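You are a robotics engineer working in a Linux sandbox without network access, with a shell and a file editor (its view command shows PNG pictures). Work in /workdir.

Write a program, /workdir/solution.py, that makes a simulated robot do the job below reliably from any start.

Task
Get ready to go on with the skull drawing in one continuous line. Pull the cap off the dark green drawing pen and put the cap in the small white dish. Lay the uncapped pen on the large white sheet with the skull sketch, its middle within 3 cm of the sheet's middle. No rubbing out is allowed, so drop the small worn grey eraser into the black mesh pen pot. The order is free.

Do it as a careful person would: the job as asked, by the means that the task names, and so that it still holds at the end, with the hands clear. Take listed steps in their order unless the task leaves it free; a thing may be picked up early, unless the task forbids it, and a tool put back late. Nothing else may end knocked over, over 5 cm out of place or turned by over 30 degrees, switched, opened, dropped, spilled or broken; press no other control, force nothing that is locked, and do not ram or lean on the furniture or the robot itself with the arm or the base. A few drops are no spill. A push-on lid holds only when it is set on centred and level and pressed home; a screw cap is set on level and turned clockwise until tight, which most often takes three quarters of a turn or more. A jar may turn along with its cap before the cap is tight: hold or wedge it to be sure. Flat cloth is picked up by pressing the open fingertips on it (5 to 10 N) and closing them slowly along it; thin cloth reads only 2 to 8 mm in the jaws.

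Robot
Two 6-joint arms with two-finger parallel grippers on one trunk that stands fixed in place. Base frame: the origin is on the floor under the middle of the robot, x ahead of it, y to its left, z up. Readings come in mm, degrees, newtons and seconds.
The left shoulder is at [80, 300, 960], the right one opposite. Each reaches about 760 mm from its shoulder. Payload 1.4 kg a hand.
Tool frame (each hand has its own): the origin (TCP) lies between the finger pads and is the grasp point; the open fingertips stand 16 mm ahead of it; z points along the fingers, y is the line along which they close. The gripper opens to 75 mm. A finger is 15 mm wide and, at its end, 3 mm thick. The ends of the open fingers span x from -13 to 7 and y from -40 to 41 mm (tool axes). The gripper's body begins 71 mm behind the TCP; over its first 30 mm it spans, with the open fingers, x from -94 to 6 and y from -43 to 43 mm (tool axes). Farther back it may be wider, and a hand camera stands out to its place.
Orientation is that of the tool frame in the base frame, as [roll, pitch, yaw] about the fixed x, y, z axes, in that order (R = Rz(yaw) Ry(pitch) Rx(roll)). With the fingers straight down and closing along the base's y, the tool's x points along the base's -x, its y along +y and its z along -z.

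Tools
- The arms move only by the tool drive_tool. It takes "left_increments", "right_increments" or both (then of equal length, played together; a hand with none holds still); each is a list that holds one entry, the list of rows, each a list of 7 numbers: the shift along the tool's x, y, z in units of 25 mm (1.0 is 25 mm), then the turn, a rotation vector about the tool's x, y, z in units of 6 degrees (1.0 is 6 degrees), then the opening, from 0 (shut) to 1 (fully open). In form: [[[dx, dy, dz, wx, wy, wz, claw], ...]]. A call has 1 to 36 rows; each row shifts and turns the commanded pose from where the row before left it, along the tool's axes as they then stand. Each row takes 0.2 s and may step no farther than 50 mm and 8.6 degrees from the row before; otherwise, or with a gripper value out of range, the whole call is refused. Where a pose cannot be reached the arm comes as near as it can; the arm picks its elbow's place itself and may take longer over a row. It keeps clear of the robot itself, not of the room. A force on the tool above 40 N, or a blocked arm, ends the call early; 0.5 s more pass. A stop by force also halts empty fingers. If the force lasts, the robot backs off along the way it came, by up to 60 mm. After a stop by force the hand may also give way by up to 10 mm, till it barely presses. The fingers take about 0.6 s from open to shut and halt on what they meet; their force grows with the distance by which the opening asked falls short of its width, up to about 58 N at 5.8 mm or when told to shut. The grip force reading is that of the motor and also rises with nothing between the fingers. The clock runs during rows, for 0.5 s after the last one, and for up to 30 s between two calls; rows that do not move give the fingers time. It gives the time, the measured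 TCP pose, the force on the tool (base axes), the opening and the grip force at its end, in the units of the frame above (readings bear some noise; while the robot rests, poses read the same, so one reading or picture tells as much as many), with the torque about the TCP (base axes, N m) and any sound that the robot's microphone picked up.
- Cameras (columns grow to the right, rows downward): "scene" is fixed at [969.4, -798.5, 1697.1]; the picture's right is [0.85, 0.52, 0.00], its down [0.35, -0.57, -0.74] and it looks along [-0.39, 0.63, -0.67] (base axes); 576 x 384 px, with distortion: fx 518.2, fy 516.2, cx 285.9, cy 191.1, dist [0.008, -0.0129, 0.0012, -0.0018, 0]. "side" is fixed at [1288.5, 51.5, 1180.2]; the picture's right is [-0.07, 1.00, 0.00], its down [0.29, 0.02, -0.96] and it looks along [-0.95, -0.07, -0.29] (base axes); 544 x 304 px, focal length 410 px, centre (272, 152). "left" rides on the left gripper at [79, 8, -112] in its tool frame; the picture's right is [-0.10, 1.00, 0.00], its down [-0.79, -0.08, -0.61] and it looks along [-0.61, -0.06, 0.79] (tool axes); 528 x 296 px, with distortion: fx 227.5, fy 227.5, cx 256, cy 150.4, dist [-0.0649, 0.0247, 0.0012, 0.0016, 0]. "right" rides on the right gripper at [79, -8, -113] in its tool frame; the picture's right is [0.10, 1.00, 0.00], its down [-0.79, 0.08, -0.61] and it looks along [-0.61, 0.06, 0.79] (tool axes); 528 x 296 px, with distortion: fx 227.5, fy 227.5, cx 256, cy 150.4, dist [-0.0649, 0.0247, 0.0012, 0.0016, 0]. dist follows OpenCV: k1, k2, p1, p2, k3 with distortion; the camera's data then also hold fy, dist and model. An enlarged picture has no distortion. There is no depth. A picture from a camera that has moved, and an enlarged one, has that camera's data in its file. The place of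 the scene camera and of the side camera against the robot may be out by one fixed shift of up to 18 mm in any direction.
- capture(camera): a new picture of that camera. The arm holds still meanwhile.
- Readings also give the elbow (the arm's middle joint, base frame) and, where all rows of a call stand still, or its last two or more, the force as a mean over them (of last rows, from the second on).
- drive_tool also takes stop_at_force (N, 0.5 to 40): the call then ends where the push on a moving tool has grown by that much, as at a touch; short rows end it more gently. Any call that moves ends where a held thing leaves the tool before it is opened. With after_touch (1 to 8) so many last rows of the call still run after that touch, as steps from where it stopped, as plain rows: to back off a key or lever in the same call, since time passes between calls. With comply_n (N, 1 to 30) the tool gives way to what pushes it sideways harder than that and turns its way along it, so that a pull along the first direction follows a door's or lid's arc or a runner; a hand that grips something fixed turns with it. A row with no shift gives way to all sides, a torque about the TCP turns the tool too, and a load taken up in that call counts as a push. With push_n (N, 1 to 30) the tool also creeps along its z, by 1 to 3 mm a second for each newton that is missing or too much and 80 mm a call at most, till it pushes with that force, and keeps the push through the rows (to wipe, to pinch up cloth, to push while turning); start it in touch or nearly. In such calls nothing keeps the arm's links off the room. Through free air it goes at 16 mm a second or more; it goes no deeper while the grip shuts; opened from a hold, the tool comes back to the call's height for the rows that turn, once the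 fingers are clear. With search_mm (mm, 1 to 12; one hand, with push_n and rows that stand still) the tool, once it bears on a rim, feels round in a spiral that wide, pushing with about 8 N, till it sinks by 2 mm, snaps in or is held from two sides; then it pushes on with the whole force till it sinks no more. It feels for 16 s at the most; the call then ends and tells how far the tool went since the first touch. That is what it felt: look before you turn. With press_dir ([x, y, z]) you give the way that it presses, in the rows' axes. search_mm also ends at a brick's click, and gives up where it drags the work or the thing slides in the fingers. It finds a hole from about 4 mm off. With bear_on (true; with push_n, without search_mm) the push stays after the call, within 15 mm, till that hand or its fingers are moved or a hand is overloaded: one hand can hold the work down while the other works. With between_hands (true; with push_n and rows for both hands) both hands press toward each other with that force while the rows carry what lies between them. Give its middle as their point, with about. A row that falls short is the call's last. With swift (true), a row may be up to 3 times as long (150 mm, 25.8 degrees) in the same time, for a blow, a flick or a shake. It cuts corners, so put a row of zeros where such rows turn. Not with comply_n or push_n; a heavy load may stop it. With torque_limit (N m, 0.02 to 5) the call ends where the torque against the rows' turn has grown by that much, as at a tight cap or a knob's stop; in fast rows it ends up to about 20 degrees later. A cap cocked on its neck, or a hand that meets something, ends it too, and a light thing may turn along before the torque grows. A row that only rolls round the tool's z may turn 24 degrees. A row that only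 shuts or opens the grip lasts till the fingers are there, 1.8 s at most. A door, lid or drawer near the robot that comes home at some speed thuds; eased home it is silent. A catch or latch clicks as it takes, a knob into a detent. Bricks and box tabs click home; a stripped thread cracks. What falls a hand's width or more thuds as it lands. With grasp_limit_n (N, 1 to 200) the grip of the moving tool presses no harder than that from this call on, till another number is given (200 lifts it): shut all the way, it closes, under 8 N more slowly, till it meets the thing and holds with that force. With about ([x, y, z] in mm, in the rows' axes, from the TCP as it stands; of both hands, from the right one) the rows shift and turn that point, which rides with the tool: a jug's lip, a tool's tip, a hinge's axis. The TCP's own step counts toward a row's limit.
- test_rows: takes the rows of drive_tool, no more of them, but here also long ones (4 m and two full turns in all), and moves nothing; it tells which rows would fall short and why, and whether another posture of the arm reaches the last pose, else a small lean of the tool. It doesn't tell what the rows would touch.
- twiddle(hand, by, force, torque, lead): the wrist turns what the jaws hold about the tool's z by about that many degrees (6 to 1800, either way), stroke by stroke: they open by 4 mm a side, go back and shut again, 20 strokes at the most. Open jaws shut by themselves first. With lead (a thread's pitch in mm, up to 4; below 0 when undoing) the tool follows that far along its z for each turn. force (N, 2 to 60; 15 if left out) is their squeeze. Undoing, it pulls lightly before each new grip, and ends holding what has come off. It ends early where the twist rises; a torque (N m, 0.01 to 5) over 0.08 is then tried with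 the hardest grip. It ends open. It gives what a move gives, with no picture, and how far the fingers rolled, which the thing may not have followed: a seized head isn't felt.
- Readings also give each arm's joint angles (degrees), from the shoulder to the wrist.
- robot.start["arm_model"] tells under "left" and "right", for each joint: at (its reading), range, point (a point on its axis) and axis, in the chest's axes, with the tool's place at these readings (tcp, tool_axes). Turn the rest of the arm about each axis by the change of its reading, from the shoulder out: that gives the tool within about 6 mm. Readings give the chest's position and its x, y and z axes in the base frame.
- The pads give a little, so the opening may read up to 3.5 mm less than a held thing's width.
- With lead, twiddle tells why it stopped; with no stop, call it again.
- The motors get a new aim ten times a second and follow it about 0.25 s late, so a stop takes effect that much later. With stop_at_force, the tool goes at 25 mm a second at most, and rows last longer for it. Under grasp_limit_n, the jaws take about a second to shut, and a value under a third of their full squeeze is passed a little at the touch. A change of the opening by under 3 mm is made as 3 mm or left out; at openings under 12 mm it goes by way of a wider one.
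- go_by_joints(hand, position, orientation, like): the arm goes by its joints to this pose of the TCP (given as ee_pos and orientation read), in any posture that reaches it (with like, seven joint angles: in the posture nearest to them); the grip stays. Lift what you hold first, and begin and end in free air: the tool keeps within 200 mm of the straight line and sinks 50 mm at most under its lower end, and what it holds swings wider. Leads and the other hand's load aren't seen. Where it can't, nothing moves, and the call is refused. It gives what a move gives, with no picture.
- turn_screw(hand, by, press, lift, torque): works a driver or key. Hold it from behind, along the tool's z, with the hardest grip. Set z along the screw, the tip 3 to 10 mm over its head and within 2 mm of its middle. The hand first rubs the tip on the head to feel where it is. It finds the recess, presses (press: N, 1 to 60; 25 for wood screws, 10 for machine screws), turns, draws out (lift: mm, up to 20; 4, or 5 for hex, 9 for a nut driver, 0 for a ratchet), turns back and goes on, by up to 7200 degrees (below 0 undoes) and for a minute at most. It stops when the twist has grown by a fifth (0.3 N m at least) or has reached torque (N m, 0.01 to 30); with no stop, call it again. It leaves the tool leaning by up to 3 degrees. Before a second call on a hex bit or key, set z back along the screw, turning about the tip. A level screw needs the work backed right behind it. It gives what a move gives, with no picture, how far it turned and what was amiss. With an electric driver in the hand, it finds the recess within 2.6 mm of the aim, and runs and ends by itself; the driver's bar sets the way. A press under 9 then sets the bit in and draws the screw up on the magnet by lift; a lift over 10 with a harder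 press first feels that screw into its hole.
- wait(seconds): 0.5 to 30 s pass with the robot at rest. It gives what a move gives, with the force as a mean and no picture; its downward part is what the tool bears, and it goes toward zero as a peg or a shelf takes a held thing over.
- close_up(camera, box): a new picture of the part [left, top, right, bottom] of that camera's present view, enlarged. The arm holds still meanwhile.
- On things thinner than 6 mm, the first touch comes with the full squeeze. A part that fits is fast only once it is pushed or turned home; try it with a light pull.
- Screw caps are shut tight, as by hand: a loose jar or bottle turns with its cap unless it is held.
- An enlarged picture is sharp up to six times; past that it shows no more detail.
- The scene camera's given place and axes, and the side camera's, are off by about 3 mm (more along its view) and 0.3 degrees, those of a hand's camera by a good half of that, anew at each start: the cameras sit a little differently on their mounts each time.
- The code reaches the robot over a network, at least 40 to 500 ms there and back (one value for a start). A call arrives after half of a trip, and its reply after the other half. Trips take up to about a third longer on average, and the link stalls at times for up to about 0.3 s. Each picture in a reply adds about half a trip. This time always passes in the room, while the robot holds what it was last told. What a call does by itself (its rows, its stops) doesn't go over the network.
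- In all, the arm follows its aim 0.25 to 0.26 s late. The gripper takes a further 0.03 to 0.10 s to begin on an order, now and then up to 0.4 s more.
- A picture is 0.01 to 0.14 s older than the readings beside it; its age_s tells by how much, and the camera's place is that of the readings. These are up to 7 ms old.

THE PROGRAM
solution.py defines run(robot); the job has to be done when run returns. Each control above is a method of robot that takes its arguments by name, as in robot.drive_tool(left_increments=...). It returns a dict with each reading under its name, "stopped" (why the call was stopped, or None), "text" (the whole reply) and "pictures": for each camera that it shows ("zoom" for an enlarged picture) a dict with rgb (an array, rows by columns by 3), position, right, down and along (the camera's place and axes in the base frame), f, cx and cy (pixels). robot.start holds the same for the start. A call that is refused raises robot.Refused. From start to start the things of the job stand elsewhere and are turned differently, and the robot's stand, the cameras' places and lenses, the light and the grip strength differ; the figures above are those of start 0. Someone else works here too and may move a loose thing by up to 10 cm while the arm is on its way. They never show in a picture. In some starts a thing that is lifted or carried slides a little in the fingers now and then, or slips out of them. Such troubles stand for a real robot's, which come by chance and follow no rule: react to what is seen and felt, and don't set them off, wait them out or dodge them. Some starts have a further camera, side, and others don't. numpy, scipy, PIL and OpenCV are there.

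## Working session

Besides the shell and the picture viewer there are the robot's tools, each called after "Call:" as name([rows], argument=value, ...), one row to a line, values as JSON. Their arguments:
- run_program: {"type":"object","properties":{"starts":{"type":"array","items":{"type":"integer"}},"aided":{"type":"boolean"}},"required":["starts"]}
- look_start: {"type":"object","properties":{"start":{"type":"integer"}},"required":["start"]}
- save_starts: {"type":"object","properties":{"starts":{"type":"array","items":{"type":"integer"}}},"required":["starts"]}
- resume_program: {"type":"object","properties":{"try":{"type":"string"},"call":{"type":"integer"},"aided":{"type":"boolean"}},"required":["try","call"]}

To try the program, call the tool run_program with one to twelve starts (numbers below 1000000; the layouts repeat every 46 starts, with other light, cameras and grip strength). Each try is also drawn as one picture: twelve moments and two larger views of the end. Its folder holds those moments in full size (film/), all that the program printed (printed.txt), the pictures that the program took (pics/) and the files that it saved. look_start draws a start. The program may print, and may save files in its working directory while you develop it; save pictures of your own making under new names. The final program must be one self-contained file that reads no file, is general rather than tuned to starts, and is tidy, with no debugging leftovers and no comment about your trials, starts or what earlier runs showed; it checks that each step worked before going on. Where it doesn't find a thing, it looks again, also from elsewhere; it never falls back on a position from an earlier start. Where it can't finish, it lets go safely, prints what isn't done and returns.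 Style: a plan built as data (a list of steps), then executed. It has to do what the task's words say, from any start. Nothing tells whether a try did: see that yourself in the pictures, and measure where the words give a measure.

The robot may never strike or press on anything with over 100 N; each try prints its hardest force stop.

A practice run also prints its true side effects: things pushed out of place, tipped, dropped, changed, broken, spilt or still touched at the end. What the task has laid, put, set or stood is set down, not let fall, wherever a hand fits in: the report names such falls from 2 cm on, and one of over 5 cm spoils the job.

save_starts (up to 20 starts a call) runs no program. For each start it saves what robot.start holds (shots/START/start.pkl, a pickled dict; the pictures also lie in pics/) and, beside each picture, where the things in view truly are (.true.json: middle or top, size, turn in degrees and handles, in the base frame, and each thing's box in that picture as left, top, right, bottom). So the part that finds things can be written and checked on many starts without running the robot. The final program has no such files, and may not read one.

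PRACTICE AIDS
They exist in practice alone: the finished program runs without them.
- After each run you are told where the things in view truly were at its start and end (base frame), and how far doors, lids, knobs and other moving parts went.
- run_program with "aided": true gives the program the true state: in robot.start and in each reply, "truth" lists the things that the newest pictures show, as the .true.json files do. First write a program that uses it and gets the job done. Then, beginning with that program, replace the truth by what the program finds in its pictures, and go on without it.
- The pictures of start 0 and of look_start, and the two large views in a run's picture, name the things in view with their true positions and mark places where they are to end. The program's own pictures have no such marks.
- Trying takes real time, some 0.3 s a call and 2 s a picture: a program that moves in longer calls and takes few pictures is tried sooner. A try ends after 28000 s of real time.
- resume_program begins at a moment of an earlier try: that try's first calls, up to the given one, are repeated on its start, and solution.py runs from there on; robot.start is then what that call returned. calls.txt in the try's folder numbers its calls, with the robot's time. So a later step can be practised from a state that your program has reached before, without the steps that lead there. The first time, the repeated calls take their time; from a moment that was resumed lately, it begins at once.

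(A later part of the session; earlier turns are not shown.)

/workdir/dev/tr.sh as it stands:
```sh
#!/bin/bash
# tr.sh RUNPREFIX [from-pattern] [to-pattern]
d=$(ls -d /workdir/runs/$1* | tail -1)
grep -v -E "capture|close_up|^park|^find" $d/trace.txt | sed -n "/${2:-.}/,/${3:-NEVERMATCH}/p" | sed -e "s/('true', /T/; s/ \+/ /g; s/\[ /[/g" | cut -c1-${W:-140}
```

```bash
cd /workdir && OMP_NUM_THREADS=1 timeout 500 python3 dev/grasp.py 025 2>&1 | tail -30; W=150 dev/tr.sh 025_start246 "STEP drop" "call 45" | grep -v "see \(dish\|pot\|sheet\|capped\)"
```

```text
25_start105 r lean 21 head   49 facing   48 nip-aim before  0.1 -1.2 after  0.4  0.2 z 766.1 w 19.8
25_start107 r lean 27 head   -7 facing   44 nip-aim before -1.1  0.2 after  1.5  0.8 z 766.5 w 19.8
25_start110 r lean 33 head  -15 facing   45 nip-aim before -1.0  0.7 after  0.2  0.3 z 768.7 w 19.3
25_start111 r lean 44 head  -26 facing   45 nip-aim before -2.7 -1.5 after -1.7  1.7 z 766.3 w 19.1
25_start138 r lean 45 head   60 facing   44 nip-aim before -1.5 -2.6 after -0.5 -2.1 z 765.7 w 19.8
25_start141 r lean 14 head  -23 facing  -95 nip-aim before -0.3  0.0 after  0.4 -1.5 z 766.4 w 20.5
25_start143 r lean 15 head   39 facing   43 nip-aim before  0.1 -0.4 after  1.1 -0.8 z 768.4 w 20.2
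25_start149 l lean 45 head  -55 facing  134 nip-aim before -1.5  1.4 after  0.1  1.3 z 764.1 w 22.4
25_start154 r lean 45 head   80 facing  -61 nip-aim before -3.4 -3.5 after -1.1 -2.9 z 767.6 w 0.0
25_start154 r lean 45 head   88 facing  -75 nip-aim before -3.6 -1.2 after -2.7 -2.3 z 767.0 w 0.0
25_start154 r lean 44 head   86 facing  -79 nip-aim before -3.1  1.3 after -2.8  0.1 z 767.5 w 20.6
25_start195 l lean 45 head  -48 facing  138 nip-aim before -1.6 -0.1 after  0.4  0.6 z 768.1 w 22.0
25_start200 r lean 45 head   79 facing  -68 nip-aim before -3.4 -3.0 after -1.3 -2.5 z 766.1 w 22.4
25_start246 r lean 44 head   89 facing  -57 nip-aim before -5.6  1.0 after -6.0 -2.0 z 768.0 w 0.4
25_start246 r lean 44 head   92 facing  -53 nip-aim before -3.3 -1.9 after -4.0 -2.7 z 767.6 w 0.0
25_start246 r lean 46 head   91 facing  -78 nip-aim before -3.5 -3.0 after -2.2 -4.0 z 768.1 w 0.0
25_start246 r lean 45 head   80 facing  -95 nip-aim before -0.8 -3.3 after  0.4 -2.0 z 767.3 w 20.5
== STEP drop the eraser into the pot
fetch eraser
 see eraser pic 9 [566.5 -140.8 140. ] 0.83/1.00 T[553.0, -134.0, 754.0])
 see eraser pic 10 [567.9 -140.7 140. ] 0.82/1.00 T[553.0, -134.0, 754.0])
take right eraser
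 14 9.6 r n1 [306.5 -493. 948. ] lean 2.5 roll -1.2 lag [-0.2 0.2 2.8] F [-1.1, 0.1, -2.4] w 51.8 0.1 
 15 14.2 r n20 [554.6 -205.7 890.1] lean 43.6 roll 0.3 lag [4.4 3.2 -4.1] F [-8.9, 0.1, -1.1] w 51.8 0.1 
 cal r True [-5.9 9. -1.3] s [8.7 -1.8 -15.2]
 see eraser pic 11 [566.4 -135.6 143. ] 0.85/1.00 T[553.0, -134.0, 754.0])
 18 17.5 r n9 [566.8 -139.3 806.7] lean 44.2 roll -1.0 lag [-0.7 2.1 -5.3] F [-9.6, -0.7, 1.7] w 51.8 0.1 
 cal r True [0.2 1. -0.7] s [8.2 -1.9 -16.1]
 see eraser pic 13 [567. -136.9 143. ] 0.85/1.00 T[553.0, -134.0, 754.0])
 20 19.4 r n3 [564.1 -140.3 783. ] lean 44.2 roll -0.1 lag [-1.7 0.3 -7.3] F [-6.9, -0.4, 3.4] w 51.8 0.1 
 cal r True [-0.6 2. 0.4] s [8.4 -1.9 -16.2]
 see eraser pic 14 [567.2 -136.9 146. ] 0.80/0.92 T[553.0, -134.0, 754.0])
 22 21.0 r n2 [558.5 -140.3 768.5] lean 44.4 roll 1.4 lag [1.9 -4.4 4.1] F [7.2, 1.1, -0.9] w 51.8 0.0 
 23 21.8 r n1 [559.8 -143.4 768.1] lean 44.0 roll 0.4 lag [4.1 -6.3 4.4] F [5.6, 0.4, -1.8] w 51.8 0.1 
 24 22.5 r n1 [563.2 -147.2 767.6] lean 44.3 roll -0.3 lag [2.9 -4.3 5.1] F [7.7, 0.5, -1.5] w 51.8 0.1 
 25 23.3 r n1 [562.3 -147.4 767.3] lean 43.8 roll -0.1 lag [2.6 -2.1 1.8] F [0.8, -0.5, -1.0] w 51.8 0.1 
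 26 24.1 r n1 [562.4 -147.7 767.1] lean 43.8 roll -0.1 lag [2.5 -1.8 -3. ] F [-2.1, 0.2, 2.0] w 52.2 0.7 
 27 27.2 r n1 [565.4 -148.2 768. ] lean 43.5 roll -0.7 lag [-0.4 -1.3 -3.8] F [-9.5, -0.8, 1.4] w 0.4 0.1 {'grasp_limit_n': 25} 
!! call 27 take the jaws read 0 mm, which is not the eraser
let_go
 28 29.0 r n4 [565.5 -148.2 768.2] lean 43.5 roll -0.7 lag [-0.5 -1.3 -4. ] F [-0.1, -1.0, 0.3] w 12.6 0.0 
 29 30.4 r n4 [561.3 -148.7 804.5] lean 43.1 roll 0.3 lag [4.3 0.4 10.3] F [0.6, 0.4, -2.2] w 12.6 0.2 
 30 34.8 r n19 [304. -480.3 948.1] lean 0.1 roll 0.1 lag [-3.9 0.4 1.9] F [2.6, -3.2, 0.4] w 12.6 0.1 
== check drop the eraser into the pot False
== STEP drop the eraser into the pot
fetch eraser
 see eraser pic 15 [571.2 -122.6 136. ] 0.83/1.00 T[557.0, -123.0, 754.0])
 see eraser pic 16 [571.2 -122.6 136. ] 0.81/1.00 T[557.0, -123.0, 754.0])
take right eraser
 33 36.3 r n1 [303.5 -480.4 947.9] lean 0.2 roll 0.2 lag [-3.5 0.5 2.1] F [2.5, -1.7, 1.3] w 51.5 0.0 
 34 40.9 r n20 [568.5 -173.1 869.9] lean 43.5 roll -0.0 lag [0.6 2.9 -3.8] F [-10.6, 0.7, -0.6] w 51.5 0.0 
 cal r True [0.5 -2.1 -2.5] s [5.6 -1. -16.8]
 see eraser pic 17 [568.9 -122.9 136. ] 0.86/0.99 T[557.0, -123.0, 754.0])
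 37 43.7 r n7 [568.3 -126.3 807.8] lean 44.4 roll -0.7 lag [-2.1 1.5 -5.7] F [3.4, -0.5, 1.9] w 51.5 0.1 
 cal r True [-1.9 3.2 1.7] s [5.5 0.6 -16.5]
 see eraser pic 19 [569.4 -122.9 136. ] 0.86/0.96 T[557.0, -123.0, 754.0])
 39 45.4 r n3 [566.3 -125.6 782. ] lean 44.2 roll -0.1 lag [-2.2 -0.6 -6.7] F [4.0, 0.3, 1.6] w 51.5 0.1 
 cal r True [-0.7 2. -0.2] s [5.2 0.7 -16.9]
 see eraser pic 20 [569.5 -124.2 145. ] 0.84/0.87 T[557.0, -123.0, 754.0])
 41 46.8 r n1 [562.7 -129.7 774.1] lean 44.2 roll 0.9 lag [1.1 -3.4 -0.8] F [4.8, 1.0, -0.2] w 51.5 0.2 
 42 47.5 r n1 [564. -133. 768.4] lean 43.9 roll 0.5 lag [3.2 -2.9 4.9] F [-6.3, 0.9, -0.1] w 51.5 0.1 
 43 48.3 r n1 [565.5 -133. 768.5] lean 44.0 roll 0.1 lag [3.8 -2.5 0.3] F [-5.5, 1.0, 1.5] w 51.5 0.0 
 44 49.1 r n1 [568.3 -132.7 768.6] lean 44.1 roll -0.6 lag [1. -2.7 -4.6] F [-0.1, -0.6, 1.0] w 51.5 0.1 
 45 52.0 r n1 [569.1 -133.3 767.6] lean 43.7 roll -0.8 lag [0.2 -2.1 -3.6] F [-3.6, 0.5, 1.1] w 0.0 0.0 {'grasp_limit_n': 25} 
!! call 45 take the jaws read 0 mm, which is not the eraser
== STEP drop the eraser into the pot
fetch eraser
 see eraser pic 21 [572.4 -106.3 160. ] 0.87/1.00 T[560.0, -110.0, 754.0])
 see eraser pic 22 [572.8 -106.5 160. ] 0.87/1.00 T[560.0, -110.0, 754.0])
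take right eraser
 51 60.9 r n1 [301.4 -481.3 947.9] lean 0.6 roll 0.3 lag [-1.5 1.3 2.1] F [2.7, -2.0, -0.9] w 51.8 0.0 
 52 65.7 r n21 [572.7 -117. 811.1] lean 43.5 roll -0.3 lag [-3. 4.3 -5. ] F [2.8, -0.1, 1.5] w 51.8 0.1 
 cal r True [0.1 -5.5 -4. ] s [1.5 -0.6 -17.5]
 see eraser pic 23 [568.1 -110.4 166. ] 0.78/0.82 T[560.0, -110.0, 754.0])
 55 67.5 r n2 [560.3 -117.5 795.5] lean 44.1 roll 0.6 lag [-0.3 4.4 5.5] F [13.6, 1.3, -0.8] w 51.8 0.1 
 cal r True [-2.8 3.4 2.9] s [-0.2 -0.3 -18.2]
 see eraser pic 25 [567.9 -109.1 166. ] 0.72/0.80 T[560.0, -110.0, 754.0])
 57 69.0 r n2 [565.5 -112.8 794.1] lean 44.5 roll -0.8 lag [-1.8 1.6 -7.6] F [2.7, -0.1, 0.6] w 51.8 0.1 
 cal r True [-0.3 0.6 0.7] s [-0.4 -0.2 -18.3]
 see eraser pic 26 [567.7 -109.5 169. ] 0.73/0.78 T[560.0, -110.0, 754.0])
 59 70.6 r n2 [560.6 -116.2 776. ] lean 43.9 roll 0.4 lag [1.5 -1.7 -3.7] F [-14.3, -1.2, 1.7] w 51.8 0.1 
 60 71.3 r n1 [565.8 -119.7 776.6] lean 43.9 roll -0.0 lag [0.1 -1.3 -4.2] F [4.3, 1.5, 0.4] w 51.8 0.2 
 61 72.3 r n2 [566.7 -120. 769.3] lean 44.2 roll -0.4 lag [-2.3 -0.7 -9.5] F [-0.6, -0.4, 1.6] w 51.8 0.0 
 62 73.1 r n1 [566.8 -119.8 768.5] lean 44.4 roll -0.4 lag [-2.5 -0.9 -13.7] F [0.0, 0.4, 2.5] w 51.8 0.4 
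 63 76.2 r n1 [567.8 -118.7 768.1] lean 45.5 roll -0.5 lag [-3.5 -2. -13.4] F [-6.6, -0.2, 3.9] w 0.0 43.7 {'grasp_limit_n': 25} 
!! call 63 take the jaws read 0 mm, which is not the eraser
let_go
 64 77.0 r n1 [567.5 -118.6 769. ] lean 45.5 roll -0.5 lag [-3. -2.1 -2.8] F [5.4, 0.2, -0.3] w 0.0 44.2 
 65 79.1 r n4 [567.7 -119.9 768.7] lean 44.9 roll -0.8 lag [-3.2 -0.8 -2.4] F [-3.1, 0.3, -0.4] w 13.0 0.1 
 66 80.4 r n4 [564.3 -121.3 804.6] lean 44.7 roll 0.1 lag [3.2 1.3 10.3] F [-1.3, 1.2, -1.9] w 13.0 0.0 
 67 85.0 r n20 [302.9 -481.4 947.1] lean 0.1 roll 0.1 lag [-2.9 1.5 3. ] F [5.1, -2.7, 0.9] w 13.0 0.1 
== check drop the eraser into the pot False
== STEP drop the eraser into the pot
fetch eraser
 see eraser pic 27 [569.4 -92.7 168. ] 0.88/0.87 T[561.0, -96.0, 754.0])
 see eraser pic 28 [569.9 -92.8 172. ] 0.88/0.90 T[561.0, -96.0, 754.0])
shift_pot
 70 86.8 r n1 [301.6 -481.6 946.7] lean 0.2 roll 0.2 lag [-1.6 1.7 3.4] F [3.5, -2.3, 1.5] w 35.6 0.1 
 71 90.9 r n17 [546.2 -89.3 901.5] lean 31.7 roll -0.1 lag [1.6 2.8 -1.6] F [-8.6, -4.8, -2.0] w 35.6 0.0 
 cal r True [3. 0.1 0.9] s [1. -0.2 -17. ]
 see eraser pic 30 [569.6 -92.9 166. ] 0.88/0.88 T[561.0, -96.0, 754.0])
 74 92.6 r n2 [551.7 -85.6 887.5] lean 33.1 roll 0.1 lag [-2.3 1.6 -7.9] F [0.7, -0.7, 2.8] w 35.6 0.0 
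 cal r True [1.5 -1.5 -0.2] s [1.5 -1. -16.7]
 77 94.5 r n3 [547.9 -85.9 859.3] lean 32.0 roll 0.2 lag [-2. 0.7 -8.1] F [1.2, 0.5, 3.3] w 35.6 0.1 
 78 95.4 r n2 [547.2 -87.4 842.7] lean 31.7 roll -0.1 lag [-0.9 1.3 -7.8] F [-3.3, -2.5, 1.5] w 35.6 0.1 
 79 98.5 r n1 [546.6 -87.5 839.6] lean 31.7 roll -0.2 lag [-0.3 1.4 -4.7] F [-0.1, -0.5, 1.4] w 5.8 23.8 {'grasp_limit_n': 20} 
 80 99.5 r n2 [540.5 -90.6 842. ] lean 29.5 roll -0.1 lag [6.1 4.5 10.6] F [-2.5, -0.2, -3.8] w 5.8 23.1 
 81 100.9 r n4 [549.1 -52. 868.1] lean 32.6 roll -0.4 lag [1.9 4.6 0.8] F [4.0, 1.4, 0.7] w 5.8 23.0 
 82 101.8 r n2 [547.8 -51.4 859.4] lean 32.4 roll -0.3 lag [-0.3 3.7 -4.9] F [0.4, -0.3, 0.6] w 5.8 23.4 
 83 102.8 r n2 [547.5 -51.3 840.4] lean 32.2 roll -0.3 lag [-2.2 2.7 -7.6] F [3.0, 0.6, 1.7] w 5.8 23.5 
 84 103.6 r n1 [547.7 -51. 839.9] lean 32.3 roll -0.4 lag [-2.6 2.4 -12.2] F [4.6, 1.9, 6.0] w 5.8 23.1 
 85 104.3 r n1 [547.8 -50.9 840.4] lean 32.3 roll -0.4 lag [-2.5 2.3 -2.4] F [1.1, -0.9, 1.0] w 5.8 23.4 
 86 106.1 r n4 [547.8 -50.8 840.3] lean 32.3 roll -0.4 lag [-2.5 2.2 -2.3] F [0.1, 0.3, 0.3] w 41.8 0.1 
 87 107.6 r n5 [546.3 -53.3 882.7] lean 31.4 roll -0.3 lag [1.6 2.4 10.2] F [-3.3, -1.4, -2.1] w 41.8 0.0 
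 88 112.2 r n20 [304.2 -479.8 946.8] lean 0.2 roll 0.2 lag [-4.2 -0.2 3.3] F [-0.8, 1.6, -0.2] w 41.8 0.2 
take right eraser
 91 113.9 r n1 [304.2 -479.8 946.9] lean 0.2 roll 0.2 lag [-4.2 -0.2 3.2] F [3.2, -1.7, -0.1] w 51.5 0.0 
 92 118.3 r n19 [554.9 -160.1 889.2] lean 43.7 roll 0.4 lag [0.8 3.2 -3.3] F [-7.2, 0.3, -0.2] w 51.5 0.1 
 cal r True [-2.9 0.6 3.1] s [2.1 -0.7 -16.2]
 see eraser pic 35 [567.9 -93.2 175. ] 0.77/1.00 T[561.0, -96.0, 754.0])
 95 121.5 r n9 [564.7 -98.2 811.7] lean 44.7 roll -1.0 lag [-2.9 1.1 -8.8] F [0.0, -0.7, 2.7] w 51.5 0.0 
 cal r True [1.3 -0.9 -2.2] s [1.9 -1. -16.7]
 see eraser pic 37 [568. -93.6 175. ] 0.73/1.00 T[561.0, -96.0, 754.0])
 97 123.3 r n3 [563.3 -100.9 780.5] lean 44.2 roll 0.1 lag [-4.3 1.1 -8.1] F [0.7, -0.3, 1.3] w 51.5 0.1 
 cal r True [0.6 0.7 -0.5] s [1.7 -1. -17.1]
 see eraser pic 38 [568.5 -95.6 175. ] 0.54/0.95 T[561.0, -96.0, 754.0])
 99 124.7 r n1 [558.5 -104.3 774.3] lean 43.7 roll 0.7 lag [-0.3 -0.4 -2.4] F [-9.9, -0.6, 1.4] w 51.5 0.0 
 100 125.5 r n1 [561. -105.1 775.2] lean 43.9 roll 0.1 lag [1.1 -1.2 -3.4] F [-6.0, -0.3, 0.4] w 51.5 0.0 
 101 126.2 r n1 [566.3 -104.1 768.4] lean 44.4 roll -1.0 lag [-2.9 -2.9 -7.6] F [2.6, 1.0, 2.0] w 51.5 0.0 
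 102 127.0 r n1 [566.1 -104.2 767.3] lean 44.4 roll -0.9 lag [-2.8 -2.8 -11.5] F [-2.8, -1.0, 3.9] w 51.8 0.2 
 103 129.4 r n1 [565. -102.9 767.3] lean 45.0 roll -0.3 lag [-1.7 -4.1 -11.6] F [4.5, 0.4, 2.6] w 20.5 22.1 {'grasp_limit_n': 25} 
 104 130.7 r n4 [562. -104.2 798.5] lean 44.5 roll 0.8 lag [3.1 1.3 10.4] F [-1.2, 0.2, -2.4] w 20.5 21.7 
deliver right pot
 105 133.4 r n10 [526. -25.1 896.7] lean 43.8 roll 0.8 lag [0.5 1.7 5.1] F [-0.1, -0.6, -1.2] w 20.5 21.5 
 cal r True [-0. -0.2 -0.2] s [0.9 -1.7 -18.1]
 108 135.2 r n2 [529.5 -23.6 887.2] lean 44.4 roll -0.5 lag [-0.4 1.7 0.1] F [-2.6, -1.4, 0.6] w 20.5 21.3 
 cal r True [0.4 0.1 0.3] s [0.8 -2.2 -18.4]
 111 136.9 r n2 [530.5 -23.2 875.1] lean 44.4 roll -0.8 lag [-2.1 0.8 -8.9] F [0.4, -1.0, 2.8] w 20.5 21.7 
 112 138.1 r n3 [529.1 -23.2 850.4] lean 44.0 roll -0.3 lag [-2.9 -0.4 -9.1] F [3.4, 1.0, 2.2] w 20.5 21.6 
 114 139.0 r n1 [526.8 -25.3 848.4] lean 43.5 roll 0.3 lag [-0.5 1.7 -0.1] F [-9.9, -2.9, -0.3] w 20.5 21.6 
 115 140.3 r n4 [527.7 -24.1 850.7] lean 43.6 roll 0.2 lag [-1.4 0.5 -2.4] F [-5.3, -2.1, 0.6] w 32.0 0.0 
 116 142.0 r n5 [526.7 -24.7 895.6] lean 42.8 roll 1.2 lag [1.1 0.7 11.3] F [8.0, 2.0, -0.8] w 32.0 0.0 
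 117 146.4 r n19 [301.4 -480. 947.7] lean 0.4 roll 0.4 lag [-1.5 0. 2.4] F [3.7, -1.2, -0.5] w 32.0 0.1 
== check drop the eraser into the pot True
== check pull the cap off the pen False
== STEP pull the cap off the pen
take right capped pen
 122 148.1 r n1 [300.8 -480.5 947.7] lean 0.1 roll 0.1 lag [-0.8 0.5 2.4] F [2.0, -1.6, 0.0] w 38.2 0.1 
 123 151.5 r n14 [323.9 -69.6 884.6] lean 41.4 roll 0.2 lag [0.6 -1.6 1.6] F [3.2, -0.1, 1.2] w 38.2 0.0 
 cal r True [2.9 2.7 4. ] s [1.5 -3.1 -18.7]
 126 154.7 r n9 [362.4 -39.1 809.1] lean 41.9 roll 0.0 lag [3.8 1.4 -0.4] F [-2.7, -1.0, 3.2] w 38.2 0.0 
 cal r True [-1. -0.3 -1.2] s [1.4 -3.3 -19. ]
 128 156.4 r n3 [368.4 -34.6 783.8] lean 42.6 roll -0.1 lag [0.2 -0.2 -2.9] F [-2.3, 0.1, 1.5] w 38.2 0.0 
 cal r True [0.4 0.3 -0.5] s [1.1 -3.1 -19.4]
 130 157.8 r n1 [364.5 -36.7 780.3] lean 42.2 roll -0.2 lag [-1.5 -1. -2.8] F [0.6, 0.7, 2.6] w 38.2 0.1 
 131 158.7 r n2 [362.8 -37.8 767.3] lean 42.1 roll 0.1 lag [-1.7 -0.9 -5.8] F [-1.3, 0.3, 5.3] w 38.2 0.1 
 132 159.5 r n1 [362.6 -37.6 766.9] lean 42.5 roll 0.1 lag [-1.6 -1.2 -10.4] F [-3.7, -2.3, 12.0] w 37.8 0.1 
 133 161.0 r n1 [364.3 -36.2 767.1] lean 43.0 roll -0.1 lag [-3.4 -2.6 -10.5] F [-1.4, -1.9, 8.2] w 13.7 46.2 {'grasp_limit_n': 50} 
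 134 162.4 r n4 [361.5 -38.4 803.5] lean 42.0 roll -0.1 lag [2.9 2.3 5.4] F [-0.5, -1.1, -4.0] w 13.7 46.5 
set_aside right left
 135 164.4 r n6 [380.7 10.2 808.2] lean 42.1 roll -0.0 lag [0.5 -0.1 -2. ] F [-5.9, -2.7, 1.2] w 13.7 46.6 
 cal r True [-0.7 -0.4 0.1] s [1.2 -2.9 -19.3]
 137 166.1 r n3 [382.6 10.7 782.9] lean 41.8 roll -0.1 lag [-1. -0.8 -4.7] F [-0.8, 1.2, 2.4] w 13.7 46.0 
 138 167.1 r n2 [382.8 11.1 768.3] lean 42.1 roll -0.1 lag [-2.8 -2. -8.7] F [-1.1, -0.4, 5.0] w 13.7 46.0 
 139 167.9 r n1 [382.4 11.5 768.1] lean 42.6 roll 0.1 lag [-2.5 -2.5 -13.5] F [-1.2, -2.0, 7.2] w 13.7 46.8 
take left capped pen
 140 169.0 l n1 [307.2 482. 944.8] lean 2.0 roll -0.6 lag [-0.9 0.3 1.4] F [0.7, 0.9, -0.2] w 38.2 0.0 
 141 174.0 l n22 [415.2 131.2 859.2] lean 36.8 roll 0.1 lag [-2. -2.4 -2.5] F [-5.9, 1.8, -0.5] w 38.2 0.1 
 cal l True [3.6 3.3 0.6] s [1.5 -2.1 -19.1]
 144 176.7 l n6 [410. 103.5 809.1] lean 36.8 roll 0.8 lag [-4. -1.6 -4.6] F [0.7, 0.9, 1.5] w 38.2 0.1 
 cal l True [0.8 0.1 -0.7] s [1.5 -2. -19.1]
 146 178.5 l n3 [408.3 102. 782.9] lean 37.0 roll -0.2 lag [-4.3 -1.1 -5.8] F [0.3, 0.6, 1.4] w 38.2 0.0 
 cal l True [0.4 -0.3 -0.2] s [1.4 -2.1 -19.2]
 148 180.0 l n2 [407.6 102.6 764.2] lean 37.1 roll -0.1 lag [-3.4 0.2 -5.2] F [1.0, -0.1, 2.9] w 38.2 0.0 
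 149 180.7 l n1 [407.5 102.2 764.2] lean 37.2 roll -0.0 lag [-3.3 0.6 -10.2] F [2.3, 0.9, 5.3] w 37.8 0.0 
 150 182.1 l n1 [408.5 102.6 763.8] lean 37.4 roll 0.0 lag [-4.3 0.2 -9.8] F [-5.5, 1.6, 5.5] w 10.8 41.6 {'grasp_limit_n': 50} 
pull_apart right left
 151 183.7 l n5 [407.1 103.2 798.3] lean 37.6 roll -0.3 lag [1.4 -0.6 5.5] F [0.9, -0.5, -1.4] w 10.8 41.6 
 151 183.7 r n5 [381.3 13. 802.6] lean 42.6 roll 0.7 lag [2.1 0.5 5.6] F [0.2, 1.0, -3.7] w 13.7 46.0 
 152 184.8 l n3 [408. 103.2 805.3] lean 38.6 roll 0.4 lag [3. 10. 1.7] F [-0.8, -4.6, -2.9] w 10.8 41.6 
 152 184.8 r n3 [381.4 11. 810.5] lean 43.8 roll -0.2 lag [-0.8 -8.1 0.8] F [5.0, 6.0, -1.6] w 13.7 46.2 
 153 186.0 l n3 [408.2 102.7 811. ] lean 39.8 roll 0.6 lag [5. 21.2 -3. ] F [-1.3, -5.9, -0.6] w 10.4 41.0 
 153 186.0 r n3 [380.9 7.8 818. ] lean 45.4 roll -0.7 lag [-3.4 -15.5 -6.5] F [4.8, 7.5, -1.9] w 13.7 46.1 
 154 187.2 l n3 [409.9 103.5 817. ] lean 39.9 roll 0.5 lag [5.3 31.4 -6. ] F [0.3, -8.5, -1.4] w 10.4 41.8 
 154 187.2 r n3 [382.9 6.5 823.7] lean 45.8 roll -1.0 lag [-8.8 -24.9 -11.8] F [-1.1, 7.2, -3.8] w 13.7 45.8 
 155 188.3 l n3 [411.1 104.1 823. ] lean 39.8 roll 0.7 lag [6.4 41.7 -9.4] F [-0.2, -9.1, -0.6] w 10.4 41.1 
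 155 188.3 r n3 [384.7 5.6 829.2] lean 45.6 roll -1.0 lag [-14.7 -34.7 -16.7] F [2.7, 11.2, -3.7] w 13.7 46.0 
 156 189.5 l n3 [412.8 104.8 828.4] lean 39.7 roll 0.3 lag [7.1 51.9 -13.1] F [-5.7, -11.9, 1.8] w 10.4 41.3 
 156 189.5 r n3 [385.4 4.9 834.3] lean 45.3 roll -0.9 lag [-20.3 -44.7 -21.5] F [2.3, 13.1, -4.1] w 13.7 46.5 
 157 190.7 l n3 [422.1 168.3 818. ] lean 27.3 roll -2.1 lag [0.3 -0. -2. ] F [-4.2, 0.4, -0.5] w 10.4 41.3 
 157 190.7 r n3 [360.7 -48.4 809.2] lean 33.3 roll 3.4 lag [0.9 -2.4 2.1] F [1.1, 1.1, -2.1] w 13.7 44.8 
 158 192.9 l n8 [426.4 169.9 808.5] lean 36.9 roll 0.1 lag [0.6 0.2 -1.6] F [-4.1, 0.4, 0.8] w 10.4 41.0 
 158 192.9 r n8 [380.4 -8.3 814.2] lean 42.9 roll -0.5 lag [-2.3 2.5 -2.9] F [-1.9, -1.4, 1.8] w 12.6 39.0 
== check pull the cap off the pen True
== check lay the pen on the middle of the sheet False
== STEP lay the pen on the middle of the sheet
deliver left sheet
 159 196.3 l n14 [625.8 222.2 808.3] lean 38.0 roll 0.3 lag [-2.5 2.8 -10.4] F [-3.4, 0.5, 2.4] w 10.4 40.9 
 161 197.7 l n3 [624.4 223.9 780.2] lean 36.8 roll 0.2 lag [-1.7 1.5 -8.9] F [-0.5, 0.6, 0.6] w 10.4 41.5 
 162 198.6 l n2 [625. 224. 766.] lean 36.6 roll 0.1 lag [-1.3 0.2 -9.3] F [-9.4, 0.9, 2.7] w 10.4 40.9 
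 163 199.4 l n1 [627.5 223.6 765.6] lean 37.1 roll 0.3 lag [-4. 0.6 -13.8] F [-6.2, 0.0, 3.4] w 10.4 41.4 
 165 200.3 l n1 [625.8 223.3 766.4] lean 36.6 roll 0.1 lag [-1.9 0.9 -2.9] F [-4.9, 0.0, 0.4] w 10.4 40.6 
 166 201.6 l n4 [625.8 223.6 766.4] lean 36.7 roll 0.1 lag [-1.9 0.6 -2.9] F [-0.7, -0.3, 0.2] w 22.3 0.0 
 167 203.2 l n5 [620.9 222.8 812.1] lean 35.7 roll -0.7 lag [4.9 0.8 10.4] F [1.4, -0.2, -3.1] w 22.3 0.0 
 168 207.0 l n15 [302.5 480.2 946.4] lean 0.3 roll -0.3 lag [-2.5 -0.2 3.6] F [-0.8, -1.9, -1.7] w 22.3 0.0 
 see pen pic 59 [635.1 212.2 320.3] 0.86/1.00 T[628.0, 212.0, 756.0])
 see pen pic 60 [635.5 212. 320.3] 0.85/1.00 T[628.0, 212.0, 756.0])
== check lay the pen on the middle of the sheet True
== check put the cap in the dish False
== STEP put the cap in the dish
deliver right dish
 171 211.5 r n18 [257.2 242.8 820.6] lean 42.2 roll -0.1 lag [-1.4 2. -3.4] F [-0.4, -3.0, 1.0] w 12.2 57.0 
 cal r True [1.8 -3.5 -7.4] s [0.9 -2.4 -19.8]
 see pen pic 62 [634.8 211.9 320.3] 0.86/1.00 T[628.0, 212.0, 756.0])
 174 212.9 r n1 [258.4 241.5 802. ] lean 41.4 roll 0.2 lag [-0.8 3.9 -2.3] F [-1.8, -4.8, 1.0] w 12.2 56.9 
 cal r True [0.1 0. -0.3] s [0.8 -2.3 -19.8]
 177 214.2 r n1 [260.9 248.1 796.2] lean 42.9 roll -0.4 lag [-2.8 0.1 -7.1] F [1.3, 0.6, 1.2] w 12.2 56.9 
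 178 214.9 r n1 [258.9 244.9 791.2] lean 42.0 roll -0.0 lag [-2.6 -0.4 -7. ] F [-0.4, -1.6, 1.6] w 12.2 57.2 
 179 215.9 r n2 [258.9 246. 779.4] lean 42.1 roll -0.0 lag [-2.6 -2.2 -11.2] F [-0.5, 0.1, 2.7] w 12.2 56.9 
 181 216.8 r n1 [259.9 246.1 780.1] lean 42.1 roll -0.0 lag [-3.5 -2. -2.7] F [-0.2, -0.7, -0.3] w 12.2 57.2 
 182 218.3 r n4 [258.5 244.7 778.6] lean 41.9 roll 0.1 lag [-2.1 -0.7 -1.2] F [0.4, -1.3, 0.0] w 24.5 0.0 
 183 219.9 r n5 [259.1 239.6 820.6] lean 40.6 roll 0.6 lag [-0.4 5.1 11.5] F [-3.0, -5.7, -1.2] w 24.5 0.1 
 184 227.3 r n34 [302.2 -479.8 946.4] lean 0.3 roll 0.3 lag [-2.3 -0.1 3.6] F [6.1, -3.5, 1.5] w 24.5 0.1 
== check put the cap in the dish True
== check take the hands clear True
== check find the things on the desk True
== check drop the eraser into the pot True
== check pull the cap off the pen True
 see pen pic 70 [634.5 212.3 320.3] 0.86/1.00 T[628.0, 212.0, 756.0])
 see pen pic 71 [635.1 211.8 320.3] 0.85/1.00 T[628.0, 212.0, 756.0])
== check lay the pen on the middle of the sheet True
== check put the cap in the dish True
== check take the hands clear True
```

```bash
cd /workdir && sed -n 20,30p runs/025_start246/calls.txt | cut -c1-160; cat > solution.py <<'EOF'
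import numpy as np
def run(robot):
    def pics():
        robot.close_up(camera="right", box=[190,120,366,219])
        robot.close_up(camera="scene", box=[250,150,346,214])
    robot.capture(camera="right"); robot.capture(camera="scene")
    pics()
    for w in (32,25,19):
        r=robot.drive_tool(right_increments=[[[0,0,0,0,0,0,w/75]]*2], grasp_limit_n=25)
        print(r["right_gripper_width"], r["right_gripper_force"], r["right_ee_pos"])
        pics()
EOF
```

```text
20 19.4 s drive_tool
21 19.4 s capture
22 21.0 s drive_tool
23 21.8 s drive_tool
24 22.5 s drive_tool
25 23.3 s drive_tool
26 24.1 s drive_tool
27 27.2 s drive_tool
28 29.0 s drive_tool
29 30.4 s drive_tool
30 34.8 s drive_tool
```

Call:
resume_program(try="025_start246", call=26)

```text
start 246: the program ran to its end; ended at 30 s after 13 calls; force stops 0; side effects: eraser is still touched; picture: runs/026_start246/film.png
truly, at the start (base frame, mm): drawing pen middle [411.0, 12.0, 756.0], turned 133.0 degrees; mixing dish middle [247.0, 253.0, 765.0], turned -150.0 degrees; drawing sheet middle [639.0, 209.0, 750.0], its own corners [[390.0, 250.0, 750.0], [679.0, -42.0, 758.0], [890.0, 169.0, 754.0], [593.0, 465.0, 754.0]], 100% lying open; worn eraser middle [553.0, -134.0, 754.0], turned -45.0 degrees; pen pot middle [527.0, -53.0, 799.0], turned 54.0 degrees; blank sheet middle [441.0, 527.0, 750.0], its own corners [[262.0, 500.0, 750.0], [407.0, 349.0, 753.0], [620.0, 555.0, 757.0], [475.0, 706.0, 750.0]], 100% lying open; brown wrapping paper middle [297.0, 514.0, 752.0], its own corners [[133.0, 507.0, 750.0], [330.0, 389.0, 752.0], [475.0, 516.0, 753.0], [217.0, 689.0, 756.0]], 100% lying open; buff packing paper middle [318.0, 542.0, 752.0], its own corners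 [[117.0, 575.0, 756.0], [341.0, 357.0, 760.0], [509.0, 515.0, 761.0], [286.0, 745.0, 756.0]], 100% lying open; pen cap middle [367.0, -27.0, 756.0], turned 133.0 degrees; white pastel pencil middle [640.0, 547.0, 754.0], turned -52.0 degrees; model skull middle [782.0, 496.0, 826.0], turned -5.0 degrees
truly, at the end (base frame, mm): drawing pen middle [411.0, 12.0, 756.0], turned 133.0 degrees; mixing dish middle [247.0, 253.0, 765.0], turned -150.0 degrees; drawing sheet middle [639.0, 209.0, 750.0], its own corners [[390.0, 250.0, 750.0], [679.0, -42.0, 758.0], [890.0, 169.0, 754.0], [593.0, 465.0, 754.0]], 100% lying open; worn eraser middle [553.0, -130.0, 754.0], turned -34.0 degrees; pen pot middle [527.0, -53.0, 799.0], turned 54.0 degrees; brown wrapping paper middle [297.0, 514.0, 752.0], its own corners [[133.0, 507.0, 750.0], [330.0, 389.0, 752.0], [475.0, 516.0, 753.0], [217.0, 689.0, 756.0]], 100% lying open; buff packing paper middle [318.0, 542.0, 752.0], its own corners [[117.0, 575.0, 756.0], [341.0, 357.0, 760.0], [509.0, 515.0, 761.0], [286.0, 745.0, 756.0]], 100% lying open; pen cap middle [367.0, -27.0, 756.0], turned 133.0 degrees; blank sheet middle [441.0, 527.0, 750.0], its own corners [[262.0, 500.0, 750.0], [407.0, 349.0, 753.0], [620.0, 555.0, 757.0], [475.0, 706.0, 750.0]], 100% lying open; graphite pencil middle [805.0, -5.0, 754.0], turned 43.0 degrees; dip pen middle [843.0, -44.0, 754.0], turned 140.0 degrees; ink brush middle [890.0, -77.0, 754.0], turned -50.0 degrees; ruler middle [930.0, -138.0, 751.0], turned 47.0 degrees; white pastel pencil middle [640.0, 547.0, 754.0], turned -52.0 degrees; turntable plate middle [594.0, 764.0, 788.0], turned to -0.0 degrees (shut 0.0, open 360.0); model turntable middle [594.0, 764.0, 765.0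], turned -45.0 degrees
truly, parts that move: turntable plate turns from 0 (shut) to 360 (open) degrees: -0 at the start, -0 to -0 on the way, -0 at the end
32.0 0.1 [554.4, -150.6, 764.0]
24.8 0.0 [554.5, -150.6, 764.0]
18.0 0.0 [555.4, -150.7, 764.1]
```

```bash
cd /workdir && ls runs/026_start246/pics/ && python3 - <<'EOF'
import glob,cv2,numpy as np
fs=sorted(glob.glob('/workdir/runs/026_start246/pics/*.png'))
ims=[cv2.resize(cv2.imread(f),(480,280)) for f in fs[-10:]]
rows=[np.hstack(ims[i:i+2]) for i in range(0,10,2)]
cv2.imwrite('/tmp/a.png',np.vstack(rows))
EOF
```

```text
031_right.json
031_right.png
032_scene.json
032_scene.png
033_zoom.json
033_zoom.png
034_zoom.json
034_zoom.png
036_zoom.json
036_zoom.png
037_zoom.json
037_zoom.png
039_zoom.json
039_zoom.png
040_zoom.json
040_zoom.png
043_zoom.json
043_zoom.png
044_zoom.json
044_zoom.png
```

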